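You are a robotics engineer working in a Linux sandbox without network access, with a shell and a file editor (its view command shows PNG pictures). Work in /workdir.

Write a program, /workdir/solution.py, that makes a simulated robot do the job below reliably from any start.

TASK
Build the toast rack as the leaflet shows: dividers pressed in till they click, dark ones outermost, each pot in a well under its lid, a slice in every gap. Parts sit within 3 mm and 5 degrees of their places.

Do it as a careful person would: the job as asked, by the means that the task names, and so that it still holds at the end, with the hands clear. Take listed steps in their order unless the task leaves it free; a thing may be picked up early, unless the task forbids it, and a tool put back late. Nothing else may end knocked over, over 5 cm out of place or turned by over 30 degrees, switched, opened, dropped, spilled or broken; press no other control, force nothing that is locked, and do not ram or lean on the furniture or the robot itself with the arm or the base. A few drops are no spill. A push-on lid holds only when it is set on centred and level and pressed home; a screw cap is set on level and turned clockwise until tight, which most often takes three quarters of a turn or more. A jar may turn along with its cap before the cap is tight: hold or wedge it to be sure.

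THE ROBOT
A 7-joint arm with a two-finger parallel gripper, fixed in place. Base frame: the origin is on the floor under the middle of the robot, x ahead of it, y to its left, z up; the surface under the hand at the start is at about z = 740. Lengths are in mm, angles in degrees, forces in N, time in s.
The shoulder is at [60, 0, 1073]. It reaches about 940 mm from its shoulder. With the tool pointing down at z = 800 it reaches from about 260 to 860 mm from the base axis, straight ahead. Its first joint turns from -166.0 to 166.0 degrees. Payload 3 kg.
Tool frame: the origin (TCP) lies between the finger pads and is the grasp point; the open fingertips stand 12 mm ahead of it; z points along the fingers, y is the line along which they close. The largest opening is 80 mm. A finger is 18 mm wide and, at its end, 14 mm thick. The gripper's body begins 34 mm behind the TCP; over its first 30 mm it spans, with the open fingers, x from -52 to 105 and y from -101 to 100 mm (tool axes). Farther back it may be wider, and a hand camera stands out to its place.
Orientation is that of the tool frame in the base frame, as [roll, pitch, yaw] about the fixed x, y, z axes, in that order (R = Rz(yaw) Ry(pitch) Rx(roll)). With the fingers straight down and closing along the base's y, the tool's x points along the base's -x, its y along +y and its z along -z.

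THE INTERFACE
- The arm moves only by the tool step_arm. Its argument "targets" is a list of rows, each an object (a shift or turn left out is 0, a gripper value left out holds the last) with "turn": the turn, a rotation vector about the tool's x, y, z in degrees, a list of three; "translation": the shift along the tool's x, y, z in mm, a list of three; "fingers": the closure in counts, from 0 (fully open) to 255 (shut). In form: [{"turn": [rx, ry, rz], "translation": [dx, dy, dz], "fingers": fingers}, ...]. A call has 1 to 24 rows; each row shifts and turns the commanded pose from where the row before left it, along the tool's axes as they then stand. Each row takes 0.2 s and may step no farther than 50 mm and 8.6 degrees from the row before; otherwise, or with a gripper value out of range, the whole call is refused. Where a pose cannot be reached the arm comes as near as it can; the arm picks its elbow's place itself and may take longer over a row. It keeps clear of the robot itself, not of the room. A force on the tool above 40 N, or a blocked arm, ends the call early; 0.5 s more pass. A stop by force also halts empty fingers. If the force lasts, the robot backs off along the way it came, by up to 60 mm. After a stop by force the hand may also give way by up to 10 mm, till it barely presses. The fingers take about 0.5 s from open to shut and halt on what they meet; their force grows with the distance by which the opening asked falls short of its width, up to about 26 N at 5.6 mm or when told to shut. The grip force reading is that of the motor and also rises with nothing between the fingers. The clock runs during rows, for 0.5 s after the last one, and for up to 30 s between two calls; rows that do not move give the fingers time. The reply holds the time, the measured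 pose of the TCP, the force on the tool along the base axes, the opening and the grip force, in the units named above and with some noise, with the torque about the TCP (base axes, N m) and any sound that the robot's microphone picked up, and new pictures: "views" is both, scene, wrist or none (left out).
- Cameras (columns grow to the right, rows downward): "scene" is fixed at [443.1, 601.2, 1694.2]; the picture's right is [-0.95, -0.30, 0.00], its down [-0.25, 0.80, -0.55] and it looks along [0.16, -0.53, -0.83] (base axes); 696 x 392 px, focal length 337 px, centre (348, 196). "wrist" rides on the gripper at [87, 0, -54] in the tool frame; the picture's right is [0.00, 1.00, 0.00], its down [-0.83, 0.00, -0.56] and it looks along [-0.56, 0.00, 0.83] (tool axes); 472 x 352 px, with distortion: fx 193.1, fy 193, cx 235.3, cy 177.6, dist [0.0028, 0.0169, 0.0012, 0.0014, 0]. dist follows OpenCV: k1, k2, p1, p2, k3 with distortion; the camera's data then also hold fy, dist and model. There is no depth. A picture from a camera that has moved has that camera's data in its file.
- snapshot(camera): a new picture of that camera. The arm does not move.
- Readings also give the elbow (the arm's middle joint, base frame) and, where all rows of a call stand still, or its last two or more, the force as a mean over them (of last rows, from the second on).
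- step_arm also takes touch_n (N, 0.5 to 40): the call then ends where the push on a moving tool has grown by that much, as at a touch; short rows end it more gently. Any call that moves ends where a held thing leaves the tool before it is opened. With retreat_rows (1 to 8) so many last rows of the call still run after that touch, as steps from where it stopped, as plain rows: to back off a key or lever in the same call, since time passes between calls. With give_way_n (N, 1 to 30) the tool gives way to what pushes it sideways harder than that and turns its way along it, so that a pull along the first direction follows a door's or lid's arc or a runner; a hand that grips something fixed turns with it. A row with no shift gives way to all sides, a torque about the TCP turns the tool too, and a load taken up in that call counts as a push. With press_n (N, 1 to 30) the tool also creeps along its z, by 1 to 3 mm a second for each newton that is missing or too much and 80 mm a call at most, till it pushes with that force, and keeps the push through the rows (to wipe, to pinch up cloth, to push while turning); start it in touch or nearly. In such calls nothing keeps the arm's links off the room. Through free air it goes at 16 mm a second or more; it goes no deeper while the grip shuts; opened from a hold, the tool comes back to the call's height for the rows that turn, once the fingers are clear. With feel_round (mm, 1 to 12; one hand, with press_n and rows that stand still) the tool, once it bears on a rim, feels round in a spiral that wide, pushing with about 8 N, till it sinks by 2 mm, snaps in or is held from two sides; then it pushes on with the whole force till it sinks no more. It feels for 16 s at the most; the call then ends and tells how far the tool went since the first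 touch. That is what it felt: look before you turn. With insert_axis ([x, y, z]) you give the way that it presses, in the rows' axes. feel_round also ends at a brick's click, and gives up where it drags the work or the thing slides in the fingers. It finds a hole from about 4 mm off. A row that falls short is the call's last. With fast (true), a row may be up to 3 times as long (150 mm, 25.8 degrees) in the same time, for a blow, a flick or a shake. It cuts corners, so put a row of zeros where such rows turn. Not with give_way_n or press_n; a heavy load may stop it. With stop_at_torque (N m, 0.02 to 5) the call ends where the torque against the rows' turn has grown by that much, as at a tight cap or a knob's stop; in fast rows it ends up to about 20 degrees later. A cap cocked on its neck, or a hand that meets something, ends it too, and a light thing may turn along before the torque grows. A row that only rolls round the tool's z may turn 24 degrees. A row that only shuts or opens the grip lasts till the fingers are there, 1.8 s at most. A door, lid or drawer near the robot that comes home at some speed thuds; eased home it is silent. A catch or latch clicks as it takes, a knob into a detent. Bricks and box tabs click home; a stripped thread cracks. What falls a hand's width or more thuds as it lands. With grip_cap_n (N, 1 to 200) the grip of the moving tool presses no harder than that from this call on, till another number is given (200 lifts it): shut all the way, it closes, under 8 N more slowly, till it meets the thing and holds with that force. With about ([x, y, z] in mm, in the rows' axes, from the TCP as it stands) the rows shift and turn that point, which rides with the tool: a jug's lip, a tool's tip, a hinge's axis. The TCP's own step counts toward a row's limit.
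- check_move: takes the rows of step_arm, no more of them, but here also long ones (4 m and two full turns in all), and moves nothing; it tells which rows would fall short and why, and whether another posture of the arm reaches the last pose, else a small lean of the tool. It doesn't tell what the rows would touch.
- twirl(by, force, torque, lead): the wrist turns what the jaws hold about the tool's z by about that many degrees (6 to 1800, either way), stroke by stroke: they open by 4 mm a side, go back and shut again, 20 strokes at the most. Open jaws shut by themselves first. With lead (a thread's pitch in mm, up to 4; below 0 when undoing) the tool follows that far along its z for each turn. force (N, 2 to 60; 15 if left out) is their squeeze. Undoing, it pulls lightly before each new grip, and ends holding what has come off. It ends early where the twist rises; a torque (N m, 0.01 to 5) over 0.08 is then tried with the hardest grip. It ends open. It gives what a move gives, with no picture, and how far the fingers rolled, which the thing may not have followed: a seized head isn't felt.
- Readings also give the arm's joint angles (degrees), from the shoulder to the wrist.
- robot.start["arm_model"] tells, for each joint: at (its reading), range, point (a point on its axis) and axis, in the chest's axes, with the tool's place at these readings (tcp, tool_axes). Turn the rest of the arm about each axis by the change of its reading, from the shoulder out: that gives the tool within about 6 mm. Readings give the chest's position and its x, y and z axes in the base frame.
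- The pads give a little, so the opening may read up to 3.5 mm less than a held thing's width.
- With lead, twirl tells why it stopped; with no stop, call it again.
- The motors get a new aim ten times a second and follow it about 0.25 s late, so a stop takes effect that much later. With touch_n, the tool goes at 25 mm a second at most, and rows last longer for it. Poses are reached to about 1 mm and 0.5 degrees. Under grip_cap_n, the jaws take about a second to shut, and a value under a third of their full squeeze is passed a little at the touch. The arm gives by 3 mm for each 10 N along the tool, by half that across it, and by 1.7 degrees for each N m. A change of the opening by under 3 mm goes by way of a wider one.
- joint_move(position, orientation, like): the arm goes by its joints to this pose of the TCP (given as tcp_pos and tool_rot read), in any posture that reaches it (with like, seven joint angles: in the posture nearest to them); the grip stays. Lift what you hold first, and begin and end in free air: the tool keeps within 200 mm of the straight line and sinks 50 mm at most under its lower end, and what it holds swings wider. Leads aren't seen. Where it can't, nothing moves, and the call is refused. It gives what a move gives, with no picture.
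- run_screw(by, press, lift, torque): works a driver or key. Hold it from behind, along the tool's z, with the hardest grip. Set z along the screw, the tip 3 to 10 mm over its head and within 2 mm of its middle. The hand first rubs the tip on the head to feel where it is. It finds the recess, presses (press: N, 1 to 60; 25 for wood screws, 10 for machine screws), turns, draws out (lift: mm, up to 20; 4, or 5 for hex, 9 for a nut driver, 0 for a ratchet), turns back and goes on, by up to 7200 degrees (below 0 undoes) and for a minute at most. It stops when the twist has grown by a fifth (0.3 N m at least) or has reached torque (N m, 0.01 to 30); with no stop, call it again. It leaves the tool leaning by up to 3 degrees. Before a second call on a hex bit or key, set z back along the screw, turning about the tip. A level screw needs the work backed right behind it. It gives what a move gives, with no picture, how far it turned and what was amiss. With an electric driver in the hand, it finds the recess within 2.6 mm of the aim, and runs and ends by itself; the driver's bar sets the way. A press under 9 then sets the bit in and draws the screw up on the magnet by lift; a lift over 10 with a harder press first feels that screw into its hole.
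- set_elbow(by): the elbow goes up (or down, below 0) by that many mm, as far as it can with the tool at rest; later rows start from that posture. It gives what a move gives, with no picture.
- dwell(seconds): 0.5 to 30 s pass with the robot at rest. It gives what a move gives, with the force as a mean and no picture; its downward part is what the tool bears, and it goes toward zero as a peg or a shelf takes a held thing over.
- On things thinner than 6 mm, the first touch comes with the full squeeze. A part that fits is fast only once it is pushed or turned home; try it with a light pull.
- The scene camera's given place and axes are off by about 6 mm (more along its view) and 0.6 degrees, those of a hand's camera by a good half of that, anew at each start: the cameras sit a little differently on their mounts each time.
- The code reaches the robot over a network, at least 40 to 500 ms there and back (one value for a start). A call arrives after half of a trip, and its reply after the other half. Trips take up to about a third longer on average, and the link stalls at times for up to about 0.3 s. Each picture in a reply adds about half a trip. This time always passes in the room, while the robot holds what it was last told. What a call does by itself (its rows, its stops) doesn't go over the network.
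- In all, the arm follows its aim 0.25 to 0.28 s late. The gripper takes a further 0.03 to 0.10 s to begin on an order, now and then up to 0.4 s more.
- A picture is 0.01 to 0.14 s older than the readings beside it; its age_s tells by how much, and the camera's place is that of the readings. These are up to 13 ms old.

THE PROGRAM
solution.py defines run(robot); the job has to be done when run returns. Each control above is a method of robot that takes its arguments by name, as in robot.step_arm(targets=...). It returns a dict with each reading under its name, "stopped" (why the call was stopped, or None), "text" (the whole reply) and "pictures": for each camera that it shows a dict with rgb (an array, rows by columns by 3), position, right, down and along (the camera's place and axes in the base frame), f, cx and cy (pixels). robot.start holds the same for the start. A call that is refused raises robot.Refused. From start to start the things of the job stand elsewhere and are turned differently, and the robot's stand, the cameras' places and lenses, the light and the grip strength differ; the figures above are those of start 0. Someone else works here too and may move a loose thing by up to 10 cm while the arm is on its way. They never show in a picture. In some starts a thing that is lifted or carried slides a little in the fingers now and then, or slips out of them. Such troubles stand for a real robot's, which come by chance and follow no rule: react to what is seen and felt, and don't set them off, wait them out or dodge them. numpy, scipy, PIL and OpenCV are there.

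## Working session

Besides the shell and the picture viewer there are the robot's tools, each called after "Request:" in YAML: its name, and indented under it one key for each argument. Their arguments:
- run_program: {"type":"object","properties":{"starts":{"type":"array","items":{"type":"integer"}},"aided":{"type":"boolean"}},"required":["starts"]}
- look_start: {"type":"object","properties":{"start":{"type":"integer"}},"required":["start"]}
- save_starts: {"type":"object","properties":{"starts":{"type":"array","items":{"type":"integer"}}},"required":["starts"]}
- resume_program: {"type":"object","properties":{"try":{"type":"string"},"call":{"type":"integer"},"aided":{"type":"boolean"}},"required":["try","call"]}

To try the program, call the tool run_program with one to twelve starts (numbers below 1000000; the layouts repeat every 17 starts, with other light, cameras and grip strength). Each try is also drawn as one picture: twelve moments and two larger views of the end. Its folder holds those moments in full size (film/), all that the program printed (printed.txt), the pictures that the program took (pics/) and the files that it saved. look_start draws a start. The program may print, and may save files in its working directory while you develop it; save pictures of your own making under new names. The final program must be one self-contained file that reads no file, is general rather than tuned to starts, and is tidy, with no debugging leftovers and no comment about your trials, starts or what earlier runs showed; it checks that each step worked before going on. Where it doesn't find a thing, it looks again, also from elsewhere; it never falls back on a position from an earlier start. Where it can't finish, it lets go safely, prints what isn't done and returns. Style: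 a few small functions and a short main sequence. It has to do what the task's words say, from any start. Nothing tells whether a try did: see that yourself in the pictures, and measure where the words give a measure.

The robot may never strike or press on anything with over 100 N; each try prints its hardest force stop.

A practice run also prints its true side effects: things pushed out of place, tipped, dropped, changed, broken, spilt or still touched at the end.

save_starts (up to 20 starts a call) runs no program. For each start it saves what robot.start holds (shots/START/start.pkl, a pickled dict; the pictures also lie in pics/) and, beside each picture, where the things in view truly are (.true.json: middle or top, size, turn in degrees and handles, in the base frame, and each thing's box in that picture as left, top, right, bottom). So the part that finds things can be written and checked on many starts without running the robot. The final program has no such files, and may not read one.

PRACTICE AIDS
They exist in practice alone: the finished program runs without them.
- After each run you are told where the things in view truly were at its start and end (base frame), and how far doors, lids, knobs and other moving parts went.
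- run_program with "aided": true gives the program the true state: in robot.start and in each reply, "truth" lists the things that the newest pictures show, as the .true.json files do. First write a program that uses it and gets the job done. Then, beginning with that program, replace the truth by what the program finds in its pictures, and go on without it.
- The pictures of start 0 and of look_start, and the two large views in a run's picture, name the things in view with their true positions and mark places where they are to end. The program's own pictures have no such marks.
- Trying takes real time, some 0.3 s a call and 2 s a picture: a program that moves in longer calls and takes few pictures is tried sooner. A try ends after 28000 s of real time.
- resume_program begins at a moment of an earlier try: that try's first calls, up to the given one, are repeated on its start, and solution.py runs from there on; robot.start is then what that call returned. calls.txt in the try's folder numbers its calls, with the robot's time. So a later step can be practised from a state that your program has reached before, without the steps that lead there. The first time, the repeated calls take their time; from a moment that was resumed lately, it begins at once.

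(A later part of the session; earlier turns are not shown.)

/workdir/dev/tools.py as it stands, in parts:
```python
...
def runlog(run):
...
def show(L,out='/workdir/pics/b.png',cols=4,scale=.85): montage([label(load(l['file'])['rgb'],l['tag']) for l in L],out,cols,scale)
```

Request:
run_program:
  starts: [4,5,6,8,10,11,13,14,15,16,17]
  aided: true

```text
start 4: the program ran to its end; ended at 403 s after 271 calls; force stops 0; side effects: none; picture: runs/010_start4/film.png
truly, at the start (base frame, mm): marble base middle [590.0, -184.0, 753.0], turned -179.0 degrees; jam pot middle [625.0, 210.0, 774.0], turned 167.0 degrees; jam pot lid middle [835.0, 334.0, 754.0], turned 14.0 degrees; honey pot middle [557.0, -37.0, 764.0], turned 72.0 degrees; honey pot lid middle [717.0, 328.0, 754.0], turned 8.0 degrees; toast slice middle [622.0, -437.0, 804.0], turned 11.0 degrees; toast slice middle [629.0, -473.0, 804.0], turned 11.0 degrees; toast slice middle [636.0, -508.0, 804.0], turned 11.0 degrees; toast slice middle [643.0, -543.0, 804.0], turned 11.0 degrees; toast slice middle [650.0, -579.0, 804.0], turned 11.0 degrees; toast slice middle [657.0, -614.0, 804.0], turned 11.0 degrees; end divider middle [765.0, 206.0, 789.0], turned -90.0 degrees; rack divider middle [765.0, 278.0, 789.0], turned -90.0 degrees; rack divider middle [765.0, 242.0, 789.0], turned -90.0 degrees; rack divider middle [765.0, 170.0, 789.0], turned -90.0 degrees; rack divider middle [765.0, 98.0, 789.0], turned -90.0 degrees
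truly, at the end (base frame, mm): marble base middle [590.0, -184.0, 753.0], turned -179.0 degrees; jam pot middle [741.0, -181.0, 776.0], turned 149.0 degrees; jam pot lid middle [835.0, 334.0, 754.0], turned 14.0 degrees; honey pot middle [440.0, -187.0, 776.0], turned 94.0 degrees; honey pot lid middle [717.0, 328.0, 754.0], turned 8.0 degrees; toast slice middle [622.0, -437.0, 804.0], turned 11.0 degrees; toast slice middle [629.0, -473.0, 804.0], turned 11.0 degrees; toast slice middle [636.0, -508.0, 804.0], turned 11.0 degrees; toast slice middle [643.0, -543.0, 804.0], turned 11.0 degrees; toast slice middle [650.0, -579.0, 804.0], turned 11.0 degrees; toast slice middle [657.0, -614.0, 804.0], turned 11.0 degrees; end divider middle [698.0, -182.0, 791.0], turned -179.0 degrees; rack divider middle [662.0, -182.0, 791.0], turned -179.0 degrees; rack divider middle [626.0, -183.0, 791.0], turned -179.0 degrees; rack divider middle [590.0, -184.0, 791.0], turned -179.0 degrees; rack divider middle [724.0, 14.0, 760.0], turned 75.0 degrees

start 5: the program ran to its end; ended at 695 s after 514 calls; force stops 0; side effects: none; picture: runs/010_start5/film.png
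truly, at the start (base frame, mm): marble base middle [594.0, -40.0, 753.0], turned -95.0 degrees; jam pot middle [515.0, 420.0, 764.0], turned 81.0 degrees; jam pot lid middle [541.0, 349.0, 759.0], turned -73.0 degrees; honey pot middle [687.0, 510.0, 764.0], turned -39.0 degrees; honey pot lid middle [741.0, -34.0, 754.0], turned -67.0 degrees; toast slice middle [623.0, -288.0, 804.0], turned 1.0 degrees; toast slice middle [624.0, -324.0, 804.0], turned 1.0 degrees; toast slice middle [625.0, -360.0, 804.0], turned 1.0 degrees; toast slice middle [626.0, -396.0, 804.0], turned 1.0 degrees; toast slice middle [627.0, -432.0, 804.0], turned 1.0 degrees; toast slice middle [628.0, -468.0, 804.0], turned 1.0 degrees; end divider middle [715.0, 356.0, 789.0], turned -90.0 degrees; rack divider middle [715.0, 428.0, 789.0], turned -90.0 degrees; rack divider middle [715.0, 392.0, 789.0], turned -90.0 degrees; rack divider middle [715.0, 320.0, 789.0], turned -90.0 degrees; rack divider middle [715.0, 248.0, 789.0], turned -90.0 degrees
truly, at the end (base frame, mm): marble base middle [593.0, -40.0, 753.0], turned -95.0 degrees; jam pot middle [606.0, 111.0, 776.0], turned 106.0 degrees; jam pot lid middle [607.0, 111.0, 807.0], turned -56.0 degrees; honey pot middle [580.0, -191.0, 776.0], turned 56.0 degrees; honey pot lid middle [579.0, -191.0, 807.0], turned -142.0 degrees; toast slice middle [585.0, -129.0, 818.0], turned -5.0 degrees; toast slice middle [588.0, -97.0, 819.0], turned -5.0 degrees; toast slice middle [598.0, -17.0, 822.0], turned -6.0 degrees; toast slice middle [587.0, -73.0, 863.0], turned -5.0 degrees; toast slice middle [589.0, -41.0, 868.0], turned -5.0 degrees; toast slice middle [601.0, 50.0, 818.0], turned -5.0 degrees; end divider middle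 [602.0, 68.0, 791.0], turned -95.0 degrees; rack divider middle [599.0, 32.0, 791.0], turned -95.0 degrees; end divider middle [584.0, -148.0, 791.0], turned -95.0 degrees; divider board middle [660.0, 320.0, 752.0], turned -90.0 degrees; toast rack leaflet middle [974.0, 107.0, 873.0], turned -92.0 degrees

start 6: the program ran to its end; ended at 389 s after 222 calls; force stops 0; side effects: none; picture: runs/010_start6/film.png
truly, at the start (base frame, mm): marble base middle [549.0, -16.0, 753.0], turned -165.0 degrees; jam pot middle [590.0, 290.0, 770.0], turned 78.0 degrees; jam pot lid middle [864.0, 160.0, 754.0], turned -74.0 degrees; honey pot middle [858.0, 294.0, 764.0], turned -78.0 degrees; honey pot lid middle [574.0, 154.0, 754.0], turned 16.0 degrees; toast slice middle [647.0, -334.0, 804.0], turned -7.0 degrees; toast slice middle [643.0, -369.0, 804.0], turned -7.0 degrees; toast slice middle [638.0, -405.0, 804.0], turned -7.0 degrees; toast slice middle [634.0, -441.0, 804.0], turned -7.0 degrees; toast slice middle [629.0, -477.0, 804.0], turned -7.0 degrees; toast slice middle [625.0, -512.0, 804.0], turned -7.0 degrees; end divider middle [765.0, 306.0, 789.0], turned -90.0 degrees; rack divider middle [765.0, 378.0, 789.0], turned -90.0 degrees; rack divider middle [765.0, 342.0, 789.0], turned -90.0 degrees; rack divider middle [765.0, 270.0, 789.0], turned -90.0 degrees; rack divider middle [765.0, 198.0, 789.0], turned -90.0 degrees
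truly, at the end (base frame, mm): marble base middle [548.0, -16.0, 753.0], turned -165.0 degrees; jam pot middle [695.0, 22.0, 776.0], turned 53.0 degrees; jam pot lid middle [864.0, 160.0, 754.0], turned -74.0 degrees; honey pot middle [940.0, 346.0, 764.0], turned -78.0 degrees; honey pot lid middle [574.0, 154.0, 754.0], turned 16.0 degrees; toast slice middle [647.0, -334.0, 804.0], turned -7.0 degrees; toast slice middle [643.0, -369.0, 804.0], turned -7.0 degrees; toast slice middle [638.0, -405.0, 804.0], turned -7.0 degrees; toast slice middle [634.0, -441.0, 804.0], turned -7.0 degrees; toast slice middle [629.0, -477.0, 804.0], turned -7.0 degrees; toast slice middle [625.0, -512.0, 804.0], turned -7.0 degrees; end divider middle [653.0, 12.0, 791.0], turned -165.0 degrees; rack divider middle [618.0, 3.0, 791.0], turned -165.0 degrees; rack divider middle [583.0, -7.0, 791.0], turned -165.0 degrees; rack divider middle [548.0, -16.0, 791.0], turned -165.0 degrees; rack divider middle [514.0, -25.0, 791.0], turned -165.0 degrees

start 8: the program ran to its end; ended at 449 s after 278 calls; force stops 0; side effects: none; picture: runs/010_start8/film.png
truly, at the start (base frame, mm): marble base middle [516.0, -218.0, 753.0], turned 9.0 degrees; jam pot middle [547.0, 271.0, 764.0], turned 68.0 degrees; jam pot lid middle [717.0, -75.0, 754.0], turned 81.0 degrees; honey pot middle [531.0, -66.0, 764.0], turned 53.0 degrees; honey pot lid middle [518.0, 49.0, 764.0], turned 144.0 degrees; toast slice middle [575.0, -476.0, 804.0], turned 5.0 degrees; toast slice middle [578.0, -512.0, 804.0], turned 5.0 degrees; toast slice middle [582.0, -548.0, 804.0], turned 5.0 degrees; toast slice middle [585.0, -584.0, 804.0], turned 5.0 degrees; toast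 slice middle [588.0, -620.0, 804.0], turned 5.0 degrees; toast slice middle [591.0, -656.0, 804.0], turned 5.0 degrees; end divider middle [656.0, 157.0, 789.0], turned -88.0 degrees; rack divider middle [654.0, 229.0, 789.0], turned -88.0 degrees; rack divider middle [655.0, 193.0, 789.0], turned -88.0 degrees; rack divider middle [657.0, 121.0, 789.0], turned -88.0 degrees; rack divider middle [660.0, 49.0, 789.0], turned -88.0 degrees
truly, at the end (base frame, mm): marble base middle [516.0, -217.0, 753.0], turned 9.0 degrees; jam pot middle [367.0, -241.0, 776.0], turned 48.0 degrees; jam pot lid middle [367.0, -241.0, 807.0], turned 20.0 degrees; honey pot middle [665.0, -194.0, 776.0], turned 112.0 degrees; honey pot lid middle [665.0, -193.0, 807.0], turned 113.0 degrees; toast slice middle [575.0, -476.0, 804.0], turned 5.0 degrees; toast slice middle [578.0, -512.0, 804.0], turned 5.0 degrees; toast slice middle [582.0, -548.0, 804.0], turned 5.0 degrees; toast slice middle [585.0, -584.0, 804.0], turned 5.0 degrees; toast slice middle [588.0, -620.0, 804.0], turned 5.0 degrees; toast slice middle [591.0, -656.0, 804.0], turned 5.0 degrees; end divider middle [409.0, -234.0, 791.0], turned -171.0 degrees; rack divider middle [444.0, -228.0, 791.0], turned -171.0 degrees; rack divider middle [480.0, -223.0, 791.0], turned -171.0 degrees; rack divider middle [516.0, -217.0, 791.0], turned -171.0 degrees; rack divider middle [551.0, -211.0, 791.0], turned -171.0 degrees

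start 10: the program ran to its end; ended at 392 s after 239 calls; force stops 0; side effects: none; picture: runs/010_start10/film.png
truly, at the start (base frame, mm): marble base middle [598.0, -233.0, 753.0], turned 179.0 degrees; jam pot middle [482.0, 163.0, 769.0], turned -147.0 degrees; jam pot lid middle [551.0, 296.0, 754.0], turned 154.0 degrees; honey pot middle [493.0, 76.0, 771.0], turned -171.0 degrees; honey pot lid middle [730.0, -50.0, 754.0], turned -99.0 degrees; toast slice middle [604.0, -480.0, 804.0], turned -13.0 degrees; toast slice middle [596.0, -515.0, 804.0], turned -13.0 degrees; toast slice middle [588.0, -550.0, 804.0], turned -13.0 degrees; toast slice middle [579.0, -585.0, 804.0], turned -13.0 degrees; toast slice middle [571.0, -620.0, 804.0], turned -13.0 degrees; toast slice middle [563.0, -655.0, 804.0], turned -13.0 degrees; end divider middle [665.0, 156.0, 789.0], turned -90.0 degrees; rack divider middle [665.0, 228.0, 789.0], turned -90.0 degrees; rack divider middle [665.0, 192.0, 789.0], turned -90.0 degrees; rack divider middle [665.0, 120.0, 789.0], turned -90.0 degrees; rack divider middle [665.0, 48.0, 789.0], turned -90.0 degrees
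truly, at the end (base frame, mm): marble base middle [596.0, -233.0, 753.0], turned 179.0 degrees; jam pot middle [748.0, -235.0, 776.0], turned -179.0 degrees; honey pot middle [445.0, -230.0, 776.0], turned 57.0 degrees; honey pot lid middle [730.0, -50.0, 754.0], turned -99.0 degrees; toast slice middle [604.0, -480.0, 804.0], turned -13.0 degrees; toast slice middle [596.0, -515.0, 804.0], turned -13.0 degrees; toast slice middle [588.0, -550.0, 804.0], turned -13.0 degrees; toast slice middle [579.0, -585.0, 804.0], turned -13.0 degrees; toast slice middle [571.0, -620.0, 804.0], turned -13.0 degrees; toast slice middle [563.0, -655.0, 804.0], turned -13.0 degrees; end divider middle [704.0, -236.0, 791.0], turned 179.0 degrees; rack divider middle [668.0, -235.0, 791.0], turned 179.0 degrees; rack divider middle [632.0, -234.0, 791.0], turned 179.0 degrees; rack divider middle [596.0, -233.0, 791.0], turned 179.0 degrees; rack divider middle [560.0, -232.0, 791.0], turned 179.0 degrees; rack divider middle [524.0, -231.0, 791.0], turned 179.0 degrees

start 11: the program ran to its end; ended at 606 s after 395 calls; force stops 0; side effects: none; picture: runs/010_start11/film.png
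truly, at the start (base frame, mm): marble base middle [681.0, -44.0, 753.0], turned -1.0 degrees; jam pot middle [567.0, 402.0, 764.0], turned 101.0 degrees; jam pot lid middle [628.0, 264.0, 764.0], turned -4.0 degrees; honey pot middle [852.0, 191.0, 764.0], turned 160.0 degrees; honey pot lid middle [671.0, 426.0, 754.0], turned -83.0 degrees; toast slice middle [699.0, -329.0, 804.0], turned 2.0 degrees; toast slice middle [701.0, -365.0, 804.0], turned 2.0 degrees; toast slice middle [702.0, -401.0, 804.0], turned 2.0 degrees; toast slice middle [704.0, -437.0, 804.0], turned 2.0 degrees; toast slice middle [705.0, -473.0, 804.0], turned 2.0 degrees; toast slice middle [707.0, -509.0, 804.0], turned 2.0 degrees; end divider middle [765.0, 306.0, 789.0], turned -90.0 degrees; rack divider middle [765.0, 378.0, 789.0], turned -90.0 degrees; rack divider middle [765.0, 342.0, 789.0], turned -90.0 degrees; rack divider middle [765.0, 270.0, 789.0], turned -90.0 degrees; rack divider middle [765.0, 198.0, 789.0], turned -90.0 degrees
truly, at the end (base frame, mm): marble base middle [681.0, -44.0, 753.0], turned -1.0 degrees; jam pot middle [530.0, -42.0, 776.0], turned 60.0 degrees; jam pot lid middle [530.0, -42.0, 807.0], turned -25.0 degrees; honey pot middle [842.0, 101.0, 764.0], turned 156.0 degrees; honey pot lid middle [831.0, -46.0, 766.0], turned -115.0 degrees; toast slice middle [771.0, -46.0, 818.0], turned -91.0 degrees; toast slice middle [735.0, -44.0, 818.0], turned -91.0 degrees; toast slice middle [699.0, -45.0, 818.0], turned -91.0 degrees; toast slice middle [663.0, -44.0, 818.0], turned -91.0 degrees; toast slice middle [627.0, -43.0, 818.0], turned -91.0 degrees; toast slice middle [592.0, -42.0, 818.0], turned -91.0 degrees; end divider middle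 [573.0, -42.0, 791.0], turned 179.0 degrees; rack divider middle [609.0, -43.0, 791.0], turned 179.0 degrees; rack divider middle [645.0, -43.0, 791.0], turned 179.0 degrees; rack divider middle [681.0, -44.0, 791.0], turned 179.0 degrees; rack divider middle [717.0, -44.0, 791.0], turned 179.0 degrees

start 13: the program ran to its end; ended at 823 s after 434 calls; force stops 0; side effects: none; picture: runs/010_start13/film.png
truly, at the start (base frame, mm): marble base middle [484.0, -175.0, 753.0], turned -54.0 degrees; jam pot middle [508.0, 248.0, 774.0], turned -43.0 degrees; jam pot lid middle [474.0, 133.0, 754.0], turned -32.0 degrees; honey pot middle [506.0, 346.0, 764.0], turned 162.0 degrees; honey pot lid middle [645.0, 375.0, 754.0], turned 157.0 degrees; toast slice middle [534.0, -429.0, 804.0], turned 5.0 degrees; toast slice middle [538.0, -465.0, 804.0], turned 5.0 degrees; toast slice middle [541.0, -501.0, 804.0], turned 5.0 degrees; toast slice middle [545.0, -536.0, 804.0], turned 5.0 degrees; toast slice middle [548.0, -572.0, 804.0], turned 5.0 degrees; toast slice middle [551.0, -608.0, 804.0], turned 5.0 degrees; end divider middle [665.0, 206.0, 789.0], turned -90.0 degrees; rack divider middle [665.0, 278.0, 789.0], turned -90.0 degrees; rack divider middle [665.0, 242.0, 789.0], turned -90.0 degrees; rack divider middle [665.0, 170.0, 789.0], turned -90.0 degrees; rack divider middle [665.0, 98.0, 789.0], turned -90.0 degrees
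truly, at the end (base frame, mm): marble base middle [483.0, -174.0, 753.0], turned -54.0 degrees; jam pot middle [394.0, -52.0, 776.0], turned -127.0 degrees; jam pot lid middle [394.0, -51.0, 807.0], turned -65.0 degrees; honey pot middle [571.0, -296.0, 776.0], turned 68.0 degrees; honey pot lid middle [572.0, -297.0, 807.0], turned 93.0 degrees; toast slice middle [535.0, -247.0, 818.0], turned 36.0 degrees; toast slice middle [515.0, -216.0, 818.0], turned 36.0 degrees; toast slice middle [493.0, -188.0, 818.0], turned 36.0 degrees; toast slice middle [472.0, -161.0, 818.0], turned 36.0 degrees; toast slice middle [452.0, -130.0, 818.0], turned 36.0 degrees; toast slice middle [430.0, -101.0, 818.0], turned 36.0 degrees; end divider middle [419.0, -87.0, 791.0], turned -54.0 degrees; rack divider middle [440.0, -116.0, 791.0], turned -54.0 degrees; rack divider middle [462.0, -145.0, 791.0], turned -54.0 degrees; rack divider middle [483.0, -174.0, 791.0], turned -54.0 degrees; rack divider middle [504.0, -204.0, 791.0], turned -54.0 degrees

start 14: the program ran to its end; ended at 599 s after 426 calls; force stops 0; side effects: none; picture: runs/010_start14/film.png
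truly, at the start (base frame, mm): marble base middle [517.0, -171.0, 753.0], turned 118.0 degrees; jam pot middle [514.0, 229.0, 764.0], turned -102.0 degrees; jam pot lid middle [690.0, 333.0, 754.0], turned 162.0 degrees; honey pot middle [724.0, -131.0, 764.0], turned -67.0 degrees; honey pot lid middle [595.0, 236.0, 764.0], turned -4.0 degrees; toast slice middle [577.0, -430.0, 804.0], turned -2.0 degrees; toast slice middle [575.0, -466.0, 804.0], turned -2.0 degrees; toast slice middle [574.0, -502.0, 804.0], turned -2.0 degrees; toast slice middle [573.0, -538.0, 804.0], turned -2.0 degrees; toast slice middle [571.0, -574.0, 804.0], turned -2.0 degrees; toast slice middle [570.0, -610.0, 804.0], turned -2.0 degrees; end divider middle [715.0, 206.0, 789.0], turned -90.0 degrees; rack divider middle [715.0, 278.0, 789.0], turned -90.0 degrees; rack divider middle [715.0, 242.0, 789.0], turned -90.0 degrees; rack divider middle [715.0, 170.0, 789.0], turned -90.0 degrees; rack divider middle [715.0, 98.0, 789.0], turned -90.0 degrees
truly, at the end (base frame, mm): marble base middle [517.0, -171.0, 753.0], turned 118.0 degrees; jam pot middle [588.0, -305.0, 776.0], turned 166.0 degrees; jam pot lid middle [588.0, -304.0, 807.0], turned 40.0 degrees; honey pot middle [446.0, -37.0, 776.0], turned -119.0 degrees; honey pot lid middle [445.0, -37.0, 807.0], turned -46.0 degrees; toast slice middle [475.0, -92.0, 818.0], turned 28.0 degrees; toast slice middle [493.0, -123.0, 818.0], turned 28.0 degrees; toast slice middle [509.0, -154.0, 818.0], turned 29.0 degrees; toast slice middle [525.0, -188.0, 818.0], turned 28.0 degrees; toast slice middle [543.0, -218.0, 818.0], turned 28.0 degrees; toast slice middle [558.0, -251.0, 818.0], turned 28.0 degrees; end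 divider middle [568.0, -266.0, 791.0], turned -62.0 degrees; rack divider middle [551.0, -234.0, 791.0], turned -62.0 degrees; rack divider middle [534.0, -203.0, 791.0], turned -62.0 degrees; rack divider middle [517.0, -171.0, 791.0], turned -62.0 degrees; rack divider middle [483.0, -107.0, 791.0], turned -62.0 degrees

start 15: the program ran to its end; ended at 666 s after 406 calls; force stops 0; side effects: none; picture: runs/010_start15/film.png
truly, at the start (base frame, mm): marble base middle [503.0, -245.0, 753.0], turned 87.0 degrees; jam pot middle [471.0, 156.0, 764.0], turned 102.0 degrees; jam pot lid middle [572.0, 317.0, 754.0], turned -176.0 degrees; honey pot middle [665.0, 283.0, 764.0], turned 63.0 degrees; honey pot lid middle [455.0, -10.0, 754.0], turned -73.0 degrees; toast slice middle [565.0, -485.0, 804.0], turned 0.0 degrees; toast slice middle [565.0, -521.0, 804.0], turned 0.0 degrees; toast slice middle [565.0, -557.0, 804.0], turned 0.0 degrees; toast slice middle [565.0, -593.0, 804.0], turned 0.0 degrees; toast slice middle [565.0, -629.0, 804.0], turned 0.0 degrees; toast slice middle [565.0, -665.0, 804.0], turned 0.0 degrees; end divider middle [665.0, 156.0, 789.0], turned -90.0 degrees; rack divider middle [665.0, 228.0, 789.0], turned -90.0 degrees; rack divider middle [665.0, 192.0, 789.0], turned -90.0 degrees; rack divider middle [665.0, 120.0, 789.0], turned -90.0 degrees; rack divider middle [665.0, 48.0, 789.0], turned -90.0 degrees
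truly, at the end (base frame, mm): marble base middle [503.0, -244.0, 753.0], turned 87.0 degrees; jam pot middle [495.0, -396.0, 776.0], turned -11.0 degrees; jam pot lid middle [495.0, -395.0, 807.0], turned 101.0 degrees; honey pot lid middle [510.0, -93.0, 807.0], turned -86.0 degrees; toast slice middle [508.0, -154.0, 818.0], turned -3.0 degrees; toast slice middle [506.0, -190.0, 818.0], turned -3.0 degrees; toast slice middle [504.0, -227.0, 818.0], turned -3.0 degrees; toast slice middle [501.0, -262.0, 818.0], turned -3.0 degrees; toast slice middle [502.0, -300.0, 818.0], turned -3.0 degrees; toast slice middle [499.0, -334.0, 818.0], turned -3.0 degrees; end divider middle [497.0, -352.0, 791.0], turned -93.0 degrees; rack divider middle [499.0, -316.0, 791.0], turned -93.0 degrees; rack divider middle [501.0, -280.0, 791.0], turned -93.0 degrees; ribbed bread board middle [565.0, -575.0, 758.0], turned -90.0 degrees; orange napkin middle [820.0, -436.0, 747.0], its own corners [[688.0, -476.0, 741.0], [945.0, -485.0, 741.0], [951.0, -352.0, 741.0], [689.0, -378.0, 741.0]], 46% lying open

start 16: the program ran to its end; ended at 678 s after 434 calls; force stops 0; side effects: none; picture: runs/010_start16/film.png
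truly, at the start (base frame, mm): marble base middle [327.0, -439.0, 753.0], turned 64.0 degrees; jam pot middle [739.0, -333.0, 764.0], turned 37.0 degrees; jam pot lid middle [767.0, -150.0, 754.0], turned -146.0 degrees; honey pot middle [588.0, -209.0, 774.0], turned -154.0 degrees; honey pot lid middle [529.0, -158.0, 755.0], turned -128.0 degrees; toast slice middle [108.0, -583.0, 804.0], turned -46.0 degrees; toast slice middle [83.0, -608.0, 804.0], turned -46.0 degrees; toast slice middle [57.0, -633.0, 804.0], turned -46.0 degrees; toast slice middle [31.0, -658.0, 804.0], turned -46.0 degrees; toast slice middle [5.0, -683.0, 804.0], turned -46.0 degrees; toast slice middle [-20.0, -709.0, 804.0], turned -46.0 degrees; end divider middle [687.0, -254.0, 789.0], turned -135.0 degrees; rack divider middle [738.0, -203.0, 789.0], turned -135.0 degrees; rack divider middle [712.0, -228.0, 789.0], turned -135.0 degrees; rack divider middle [661.0, -279.0, 789.0], turned -135.0 degrees; rack divider middle [610.0, -330.0, 789.0], turned -135.0 degrees
truly, at the end (base frame, mm): marble base middle [327.0, -438.0, 753.0], turned 64.0 degrees; jam pot middle [260.0, -574.0, 776.0], turned -30.0 degrees; jam pot lid middle [261.0, -573.0, 807.0], turned 118.0 degrees; honey pot middle [392.0, -302.0, 776.0], turned 108.0 degrees; honey pot lid middle [392.0, -302.0, 807.0], turned 175.0 degrees; toast slice middle [366.0, -356.0, 818.0], turned -26.0 degrees; toast slice middle [350.0, -390.0, 818.0], turned -26.0 degrees; toast slice middle [337.0, -420.0, 818.0], turned -26.0 degrees; toast slice middle [319.0, -455.0, 818.0], turned -26.0 degrees; toast slice middle [305.0, -488.0, 818.0], turned -26.0 degrees; toast slice middle [289.0, -517.0, 818.0],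 turned -26.0 degrees; end divider middle [279.0, -535.0, 791.0], turned -116.0 degrees; rack divider middle [295.0, -503.0, 791.0], turned -116.0 degrees; rack divider middle [311.0, -471.0, 791.0], turned -116.0 degrees; end divider middle [375.0, -341.0, 791.0], turned -116.0 degrees; orange napkin middle [378.0, -782.0, 747.0], its own corners [[256.0, -717.0, 741.0], [431.0, -905.0, 741.0], [529.0, -815.0, 741.0], [327.0, -648.0, 741.0]], 46% lying open

start 17: the program ran to its end; ended at 663 s after 430 calls; force stops 0; side effects: none; picture: runs/010_start17/film.png
truly, at the start (base frame, mm): marble base middle [606.0, -27.0, 753.0], turned -95.0 degrees; jam pot middle [799.0, 283.0, 764.0], turned -14.0 degrees; jam pot lid middle [724.0, 80.0, 754.0], turned -84.0 degrees; honey pot middle [693.0, 502.0, 764.0], turned -178.0 degrees; honey pot lid middle [571.0, 420.0, 764.0], turned -107.0 degrees; toast slice middle [625.0, -288.0, 804.0], turned -14.0 degrees; toast slice middle [616.0, -322.0, 804.0], turned -14.0 degrees; toast slice middle [607.0, -357.0, 804.0], turned -14.0 degrees; toast slice middle [598.0, -392.0, 804.0], turned -14.0 degrees; toast slice middle [589.0, -427.0, 804.0], turned -14.0 degrees; toast slice middle [580.0, -462.0, 804.0], turned -14.0 degrees; end divider middle [715.0, 356.0, 789.0], turned -90.0 degrees; rack divider middle [715.0, 428.0, 789.0], turned -90.0 degrees; rack divider middle [715.0, 392.0, 789.0], turned -90.0 degrees; rack divider middle [715.0, 320.0, 789.0], turned -90.0 degrees; rack divider middle [715.0, 248.0, 789.0], turned -90.0 degrees
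truly, at the end (base frame, mm): marble base middle [606.0, -27.0, 753.0], turned -95.0 degrees; jam pot middle [620.0, 123.0, 776.0], turned -110.0 degrees; jam pot lid middle [620.0, 124.0, 807.0], turned 141.0 degrees; honey pot lid middle [593.0, -177.0, 807.0], turned 154.0 degrees; toast slice middle [598.0, -116.0, 818.0], turned -5.0 degrees; toast slice middle [602.0, -80.0, 818.0], turned -5.0 degrees; toast slice middle [603.0, -46.0, 818.0], turned -5.0 degrees; toast slice middle [608.0, -8.0, 818.0], turned -5.0 degrees; toast slice middle [611.0, 27.0, 818.0], turned -5.0 degrees; toast slice middle [614.0, 63.0, 818.0], turned -5.0 degrees; end divider middle [615.0, 81.0, 791.0], turned -95.0 degrees; rack divider middle [612.0, 45.0, 791.0], turned -95.0 degrees; rack divider middle [609.0, 9.0, 791.0], turned -95.0 degrees; rack divider middle [606.0, -27.0, 791.0], turned -95.0 degrees; divider board middle [660.0, 320.0, 752.0], turned -90.0 degrees; toast rack leaflet middle [979.0, 100.0, 873.0], turned -90.0 degrees
```

```bash
cd /workdir/runs; for d in 009_start2 010_start{4,5,6,8,10,11,13,14,15,16,17}; do echo "== $d"; grep -B2 -A2 -E '!!|touched' $d/out.txt | grep -v '^   in\|base moved\|^--' | cut -c1-170; grep -A30 Traceback $d/out.txt | tail -4 | cut -c1-150; done
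```

```text
== 009_start2
== 010_start4
divider light 82.4 lean 0 twist -8 -68 clear 4 4
   route (0, 0, 0, 68) 18
   !! stop stopped in row 11: the held thing left the tool; the commanded pose is now the measured one [ -81. -110.   16.] 0.0
   ! held 98.3 [ 10.3  57.1 -39.1] [724.0, 33.0, 766.0] 90.0 116 0.0
   !! LOST 11.5 11.5 0.0 []
    ! now [683.  -8. 765.] ([724.0, 33.0, 766.0], 90.0, 116)
divider light 109.8 lean 0 twist -14 -70 clear 4 22
pot jam 287.8 lean 10 twist 0 15 clear 41 11
   route (0, -1, 0, 106) 19
   !! stop stopped in row 14: the held thing left the tool; the commanded pose is now the measured one [  87. -222.   32.] 0.2
   ! held 302.0 [-56.6  75.4 -31. ] [675.0, 78.0, 774.0] 158.0 0 0.2
   !! LOST 47.5 47.5 0.2 []
    ! now [711.  -9. 765.] ([675.0, 78.0, 774.0], 158.0, 0)
   ! look 322.2 [  50. -132.    0.] [675.0, 78.0, 774.0] 158.0 0 79.7
  File "solution.py", line 171, in travel
    raise Trouble("the way was not free: " + (self.state["stopped"] or "out of reach"))
<run_path>.Trouble: the way was not free: out of reach

== 010_start5
divider light 105.5 lean 0 twist -26 -1 clear 4 4
   route (-1, 0, 0, 72) 22
   !! stop stopped in row 1: the held thing left the tool; the commanded pose is now the measured one [-122. -361.   44.] 0.2
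   ! held 122.0 [ -0.6   8.2 -52.3] [593.0, -33.0, 781.0] -95.0 68 0.2
   !! LOST 11.5 11.5 0.2 []
    ! now [593. -41. 765.] ([593.0, -33.0, 781.0], -95.0, 68)
divider light 133.4 lean 0 twist -31 -5 clear 4 22
== 010_start6
    raise LinAlgError('%d-dimensional array given. Array must be '
            'at least two-dimensional' % a.ndim)
numpy.linalg.LinAlgError: 0-dimensional array given. Array must be at least two-dimensional

== 010_start8
pot jam 294.4 lean -10 twist 1 53 clear 25 11
   route (0, 1, 0, 106) 25
   !! stop stopped in row 23: the arm was blocked (arm near the robot's body); the commanded pose is now the measured one [-182. -384.   38.] 47.3
pot honey 335.5 lean 10 twist -39 25 clear 12 11
  File "solution.py", line 171, in travel
    raise Trouble("the way was not free: " + (self.state["stopped"] or "out of reach"))
<run_path>.Trouble: the way was not free: out of reach

== 010_start10
  File "solution.py", line 171, in travel
    raise Trouble("the way was not free: " + (self.state["stopped"] or "out of reach"))
<run_path>.Trouble: the way was not free: out of reach

== 010_start11
pot honey 315.2 lean 10 twist 144 183 clear 16 0
   route (0, 1, 0, 106) 12
   !! stop stopped in row 9: the held thing left the tool; the commanded pose is now the measured one [ -13. -116.   46.] 6.7
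   ! held 330.0 [ -7.   33.7 -45.8] [823.0, 110.0, 764.0] 155.0 90 0.0
   !! LOST 47.7 47.7 0.0 []
    ! now [839.  79. 765.] ([823.0, 110.0, 764.0], 155.0, 90)
lid jam 354.3 lean 0 twist -5 4 clear 25 8
== 010_start13
== 010_start14
== 010_start15
== 010_start16
== 010_start17
```

```bash
cd /workdir/runs; f(){ sed -E 's/ F \[[^]]*\] T \[[^]]*\] w [0-9.]+ [0-9.]+//' | cut -c1-260; }; for d in 010_start{4,8,10}; do echo "== $d"; tail -5 $d/trace.txt | f; done; echo; grep -B3 -A1 blocked 010_start8/trace.txt | f; echo; grep -h -B1 "'by'" 010_start{4,8,10,13}/trace.txt | f | head -24
```

```text
== 010_start4
267 397.3 16   [823.0, 297.9, 893.9] [-180.0, 10.3, -112.0]  J [3.6, 67.5, 35.9, 47.3, -27.6, 65.1, -40.1]
268 snapshot {'camera': 'wrist'}
269 399.9 3 [140]  [823.1, 297.9, 894.2] [-180.0, 10.3, -112.0]  J [3.6, 67.5, 35.9, 47.3, -27.6, 65.1, -40.1]
270 401.3 0  {'by': 150} [823.1, 297.9, 894.2] [-180.0, 10.3, -112.0] ['out of reach, approached as far as the arm can: row 1'] J [3.6, 67.5, 35.9, 47.3, -27.6, 65.1, -40.1]
271 402.9 24   [822.0, 301.9, 901.2] [-179.3, 6.6, -97.1] ['out of reach, approached as far as the arm can: row 4 (row 4: the arm '] J [12.7, 77.0, 33.1, 23.5, -27.1, 79.1, -58.3]
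== 010_start8
274 442.9 5   [665.5, -193.7, 864.2] [179.8, -0.3, 158.9] ['stops so far: 1'] J [-147.6, -50.4, 122.0, 104.2, 51.6, 56.8, -26.9]
275 snapshot {'camera': 'wrist'}
276 444.7 3 [182]  [665.5, -193.9, 864.5] [179.8, -0.3, 158.9] ['stops so far: 1'] J [-147.5, -50.4, 121.9, 104.2, 51.6, 56.9, -26.9]
277 446.0 0  {'by': 150} [665.6, -194.2, 864.7] [179.9, -0.3, 158.9] ['out of reach, approached as far as the arm can: row 1', 'stops so far: 1'] J [-159.3, -39.8, 137.6, 105.9, 35.3, 48.7, -18.5]
278 448.5 10   [591.4, -424.3, 900.5] [-179.8, 0.2, -179.4] ['out of reach, approached as far as the arm can: row 7 (row 7: joint 1 ', 'stops so far: 1'] J [-163.7, -84.6, 90.4, 90.8, 84.7, 89.3, -75.1]
== 010_start10
235 387.2 5   [444.0, -231.3, 841.2] [-180.0, 10.0, 179.0]  J [109.1, -33.5, -131.9, 121.6, 140.2, -31.4, -175.2]
236 snapshot {'camera': 'wrist'}
237 389.1 3 [0]  [444.0, -231.3, 841.2] [-180.0, 10.0, 179.0]  J [109.1, -33.5, -131.9, 121.6, 140.3, -31.4, -175.2]
238 390.3 0  {'by': 150} [444.1, -231.3, 841.2] [-180.0, 10.0, 179.0] ['out of reach, approached as far as the arm can: row 1'] J [117.0, -30.2, -142.8, 119.8, 153.1, -29.1, -187.1]
239 391.5 16   [443.0, -230.1, 888.3] [-179.6, 10.5, 179.1] ['out of reach, approached as far as the arm can: row 2 (row 2: joint 5,'] J [116.6, -23.6, -144.1, 119.4, 163.8, -32.7, -197.0]

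193 304.6 1   [546.8, 270.4, 783.9] [-179.9, 9.9, -149.9]  J [24.3, 29.7, 3.6, 130.7, -8.1, 9.8, 5.0]
194 306.5 3 [255] {'grip_cap_n': 25} [547.5, 270.6, 784.2] [-179.9, 10.0, -149.8]  J [24.3, 29.8, 3.6, 130.6, -8.2, 9.9, 5.0]
195 snapshot {'camera': 'wrist'}
196 312.4 24   [365.2, -113.5, 822.2] [179.9, 10.1, -169.9] ['stops so far: 1', "stopped in row 23: the arm was blocked (arm near the robot's body); th"] J [-101.8, 6.3, 69.6, 172.4, -25.3, -2.3, -17.4]
197 313.7 3   [364.9, -113.5, 822.2] [179.9, 10.1, -170.0] ['stops so far: 1'] J [-101.6, 6.3, 69.4, 172.4, -25.2, -2.3, -17.5]

1 1.5 0  {'by': 150} [404.6, -267.1, 1069.5] [180.0, 0.0, -180.0] ['out of reach, approached as far as the arm can: row 1'] J [-19.1, -20.0, -17.6, 139.2, -6.8, 60.1, -32.2]
--
3 snapshot {'camera': 'wrist'}
4 5.8 0  {'by': 150} [216.7, -547.4, 1090.5] [179.9, -13.8, 105.8] ['out of reach, approached as far as the arm can: row 1'] J [-41.7, 14.0, -36.0, 98.2, 7.4, 84.3, -5.4]
--
56 83.9 3 [185]  [518.4, -183.1, 859.5] [-180.0, 0.0, 91.0]  J [12.8, 15.0, -32.8, 138.4, 16.5, 29.9, 55.5]
57 84.8 0  {'by': 150} [518.4, -183.1, 859.6] [-180.0, 0.0, 91.0] ['out of reach, approached as far as the arm can: row 1'] J [12.8, 15.0, -32.8, 138.4, 16.5, 29.9, 55.5]
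--
97 142.4 3 [185]  [588.5, -183.3, 861.0] [179.9, -0.2, 91.2]  J [12.9, 24.2, -31.5, 124.7, 21.6, 36.2, 54.8]
98 143.6 0  {'by': 150} [588.6, -183.9, 861.4] [180.0, 0.0, 91.1] ['out of reach, approached as far as the arm can: row 1'] J [0.9, 21.9, -19.7, 125.0, 12.7, 34.9, 61.0]
--
168 245.8 3 [185]  [481.6, -184.5, 860.5] [-179.9, 0.1, 91.0]  J [3.8, 9.2, -26.2, 145.1, 8.7, 27.0, 59.2]
169 246.8 0  {'by': 150} [481.6, -184.5, 860.6] [-179.9, 0.1, 91.0] ['out of reach, approached as far as the arm can: row 1'] J [3.8, 9.2, -26.2, 145.1, 8.7, 27.0, 59.2]
--
262 386.7 3 [0]  [439.2, -187.2, 840.0] [-179.9, 9.9, -178.5]  J [-54.7, 7.5, 28.0, 157.1, 9.0, 7.6, -37.5]
263 387.7 0  {'by': 150} [439.2, -187.2, 840.0] [-179.9, 9.9, -178.5] ['out of reach, approached as far as the arm can: row 1'] J [-54.7, 7.5, 28.0, 157.1, 9.0, 7.6, -37.5]
--
265 snapshot {'camera': 'wrist'}
266 393.5 0  {'by': 150} [802.0, 345.2, 893.6] [179.9, 10.1, 158.1] ['out of reach, approached as far as the arm can: row 1'] J [17.6, 63.9, 18.7, 47.5, -26.7, 64.9, 57.4]
--
269 399.9 3 [140]  [823.1, 297.9, 894.2] [-180.0, 10.3, -112.0]  J [3.6, 67.5, 35.9, 47.3, -27.6, 65.1, -40.1]
270 401.3 0  {'by': 150} [823.1, 297.9, 894.2] [-180.0, 10.3, -112.0] ['out of reach, approached as far as the arm can: row 1'] J [3.6, 67.5, 35.9, 47.3, -27.6, 65.1, -40.1]
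--
1 1.1 0  {'by': 150} [409.2, -260.1, 1017.8] [-180.0, 0.0, 180.0] ['out of reach, approached as far as the arm can: row 1'] J [2.0, -19.4, -38.0, 143.5, -14.8, 52.9, -25.3]
```

```bash
cd /workdir/runs; grep -A8 'pot jam' 010_start6/out.txt | cut -c1-170; grep -h '! \(look\|hover\)' 009_start2/out.txt 010_start*/out.txt | cut -c1-140 | awk 'length>0' | head -30; echo; grep -c rim 009_start2/out.txt 010_start*/out.txt; grep -h '! held\|sounds' 009_start2/out.txt 010_start*/out.txt | cut -c1-120
```

```text
pot jam 340.3 lean 10 twist 3 12 clear 25 11
   ! hover 346.1 [0. 0. 0.] [590.0, 290.0, 770.0] 78.0 21 67.8
   route (0, 0, -70, 106) 17
   in [ 0.6 -0.7  0.1] [-0.4  0.1  0. ] []
pot honey 383.1 lean -25 twist 0 66 clear 6 9
   ! hover 388.8 [82. 52.  0.] [940.0, 346.0, 764.0] -78.0 0 68.2
Traceback (most recent call last):

009_start2/out.txt:0
010_start10/out.txt:0
010_start11/out.txt:0
010_start13/out.txt:0
010_start14/out.txt:0
010_start15/out.txt:0
010_start16/out.txt:1
010_start17/out.txt:0
010_start4/out.txt:0
010_start5/out.txt:21
010_start6/out.txt:0
010_start8/out.txt:0
   ! held 330.0 [ -7.   33.7 -45.8] [823.0, 110.0, 764.0] 155.0 90 0.0
   ! held 620.4 [ 1.6 -0.1  0.9] [303.0, -485.0, 897.0] -26.0 90 15.4
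   ! held 447.0 [-0.6  0.1 -7.1] [594.0, -176.0, 828.0] 154.0 0 14.4
   ! held 98.3 [ 10.3  57.1 -39.1] [724.0, 33.0, 766.0] 90.0 116 0.0
   ! held 302.0 [-56.6  75.4 -31. ] [675.0, 78.0, 774.0] 158.0 0 0.2
   ! held 122.0 [ -0.6   8.2 -52.3] [593.0, -33.0, 781.0] -95.0 68 0.2
```

```bash
cd /workdir/dev
python3 -c "
from tools import *
L=runlog('/workdir/runs/010_start4')
print([l['tag'] for l in L][:30])
S=[l for l in L if l['tag'] in('survey',) and l['cam']=='wrist'][1:5]+[l for l in L if l['tag'] in('drow','trow')][1::3]+[l for l in L if l['tag']=='calib'][1:3]+[l for l in L if l['tag'].startswith('dividerlight2')]
show(S,scale=1)"
```

```text
['survey', 'survey', 'survey', 'survey', 'survey', 'survey', 'drow', 'drow', 'drow', 'trow', 'trow', 'trow', 'calib', 'calib', 'calib', 'calib', 'calib', 'dividerlight0:hover', 'dividerlight0:gripped', 'dividerlight0:held', 'dividerlight0:placed', 'dividerlight1:hover', 'dividerlight1:gripped', 'dividerlight1:held', 'dividerlight1:lost', 'dividerlight1:lost', 'dividerlight1:lost', 'dividerlight2:hover', 'dividerlight2:gripped', 'dividerlight2:held']
```

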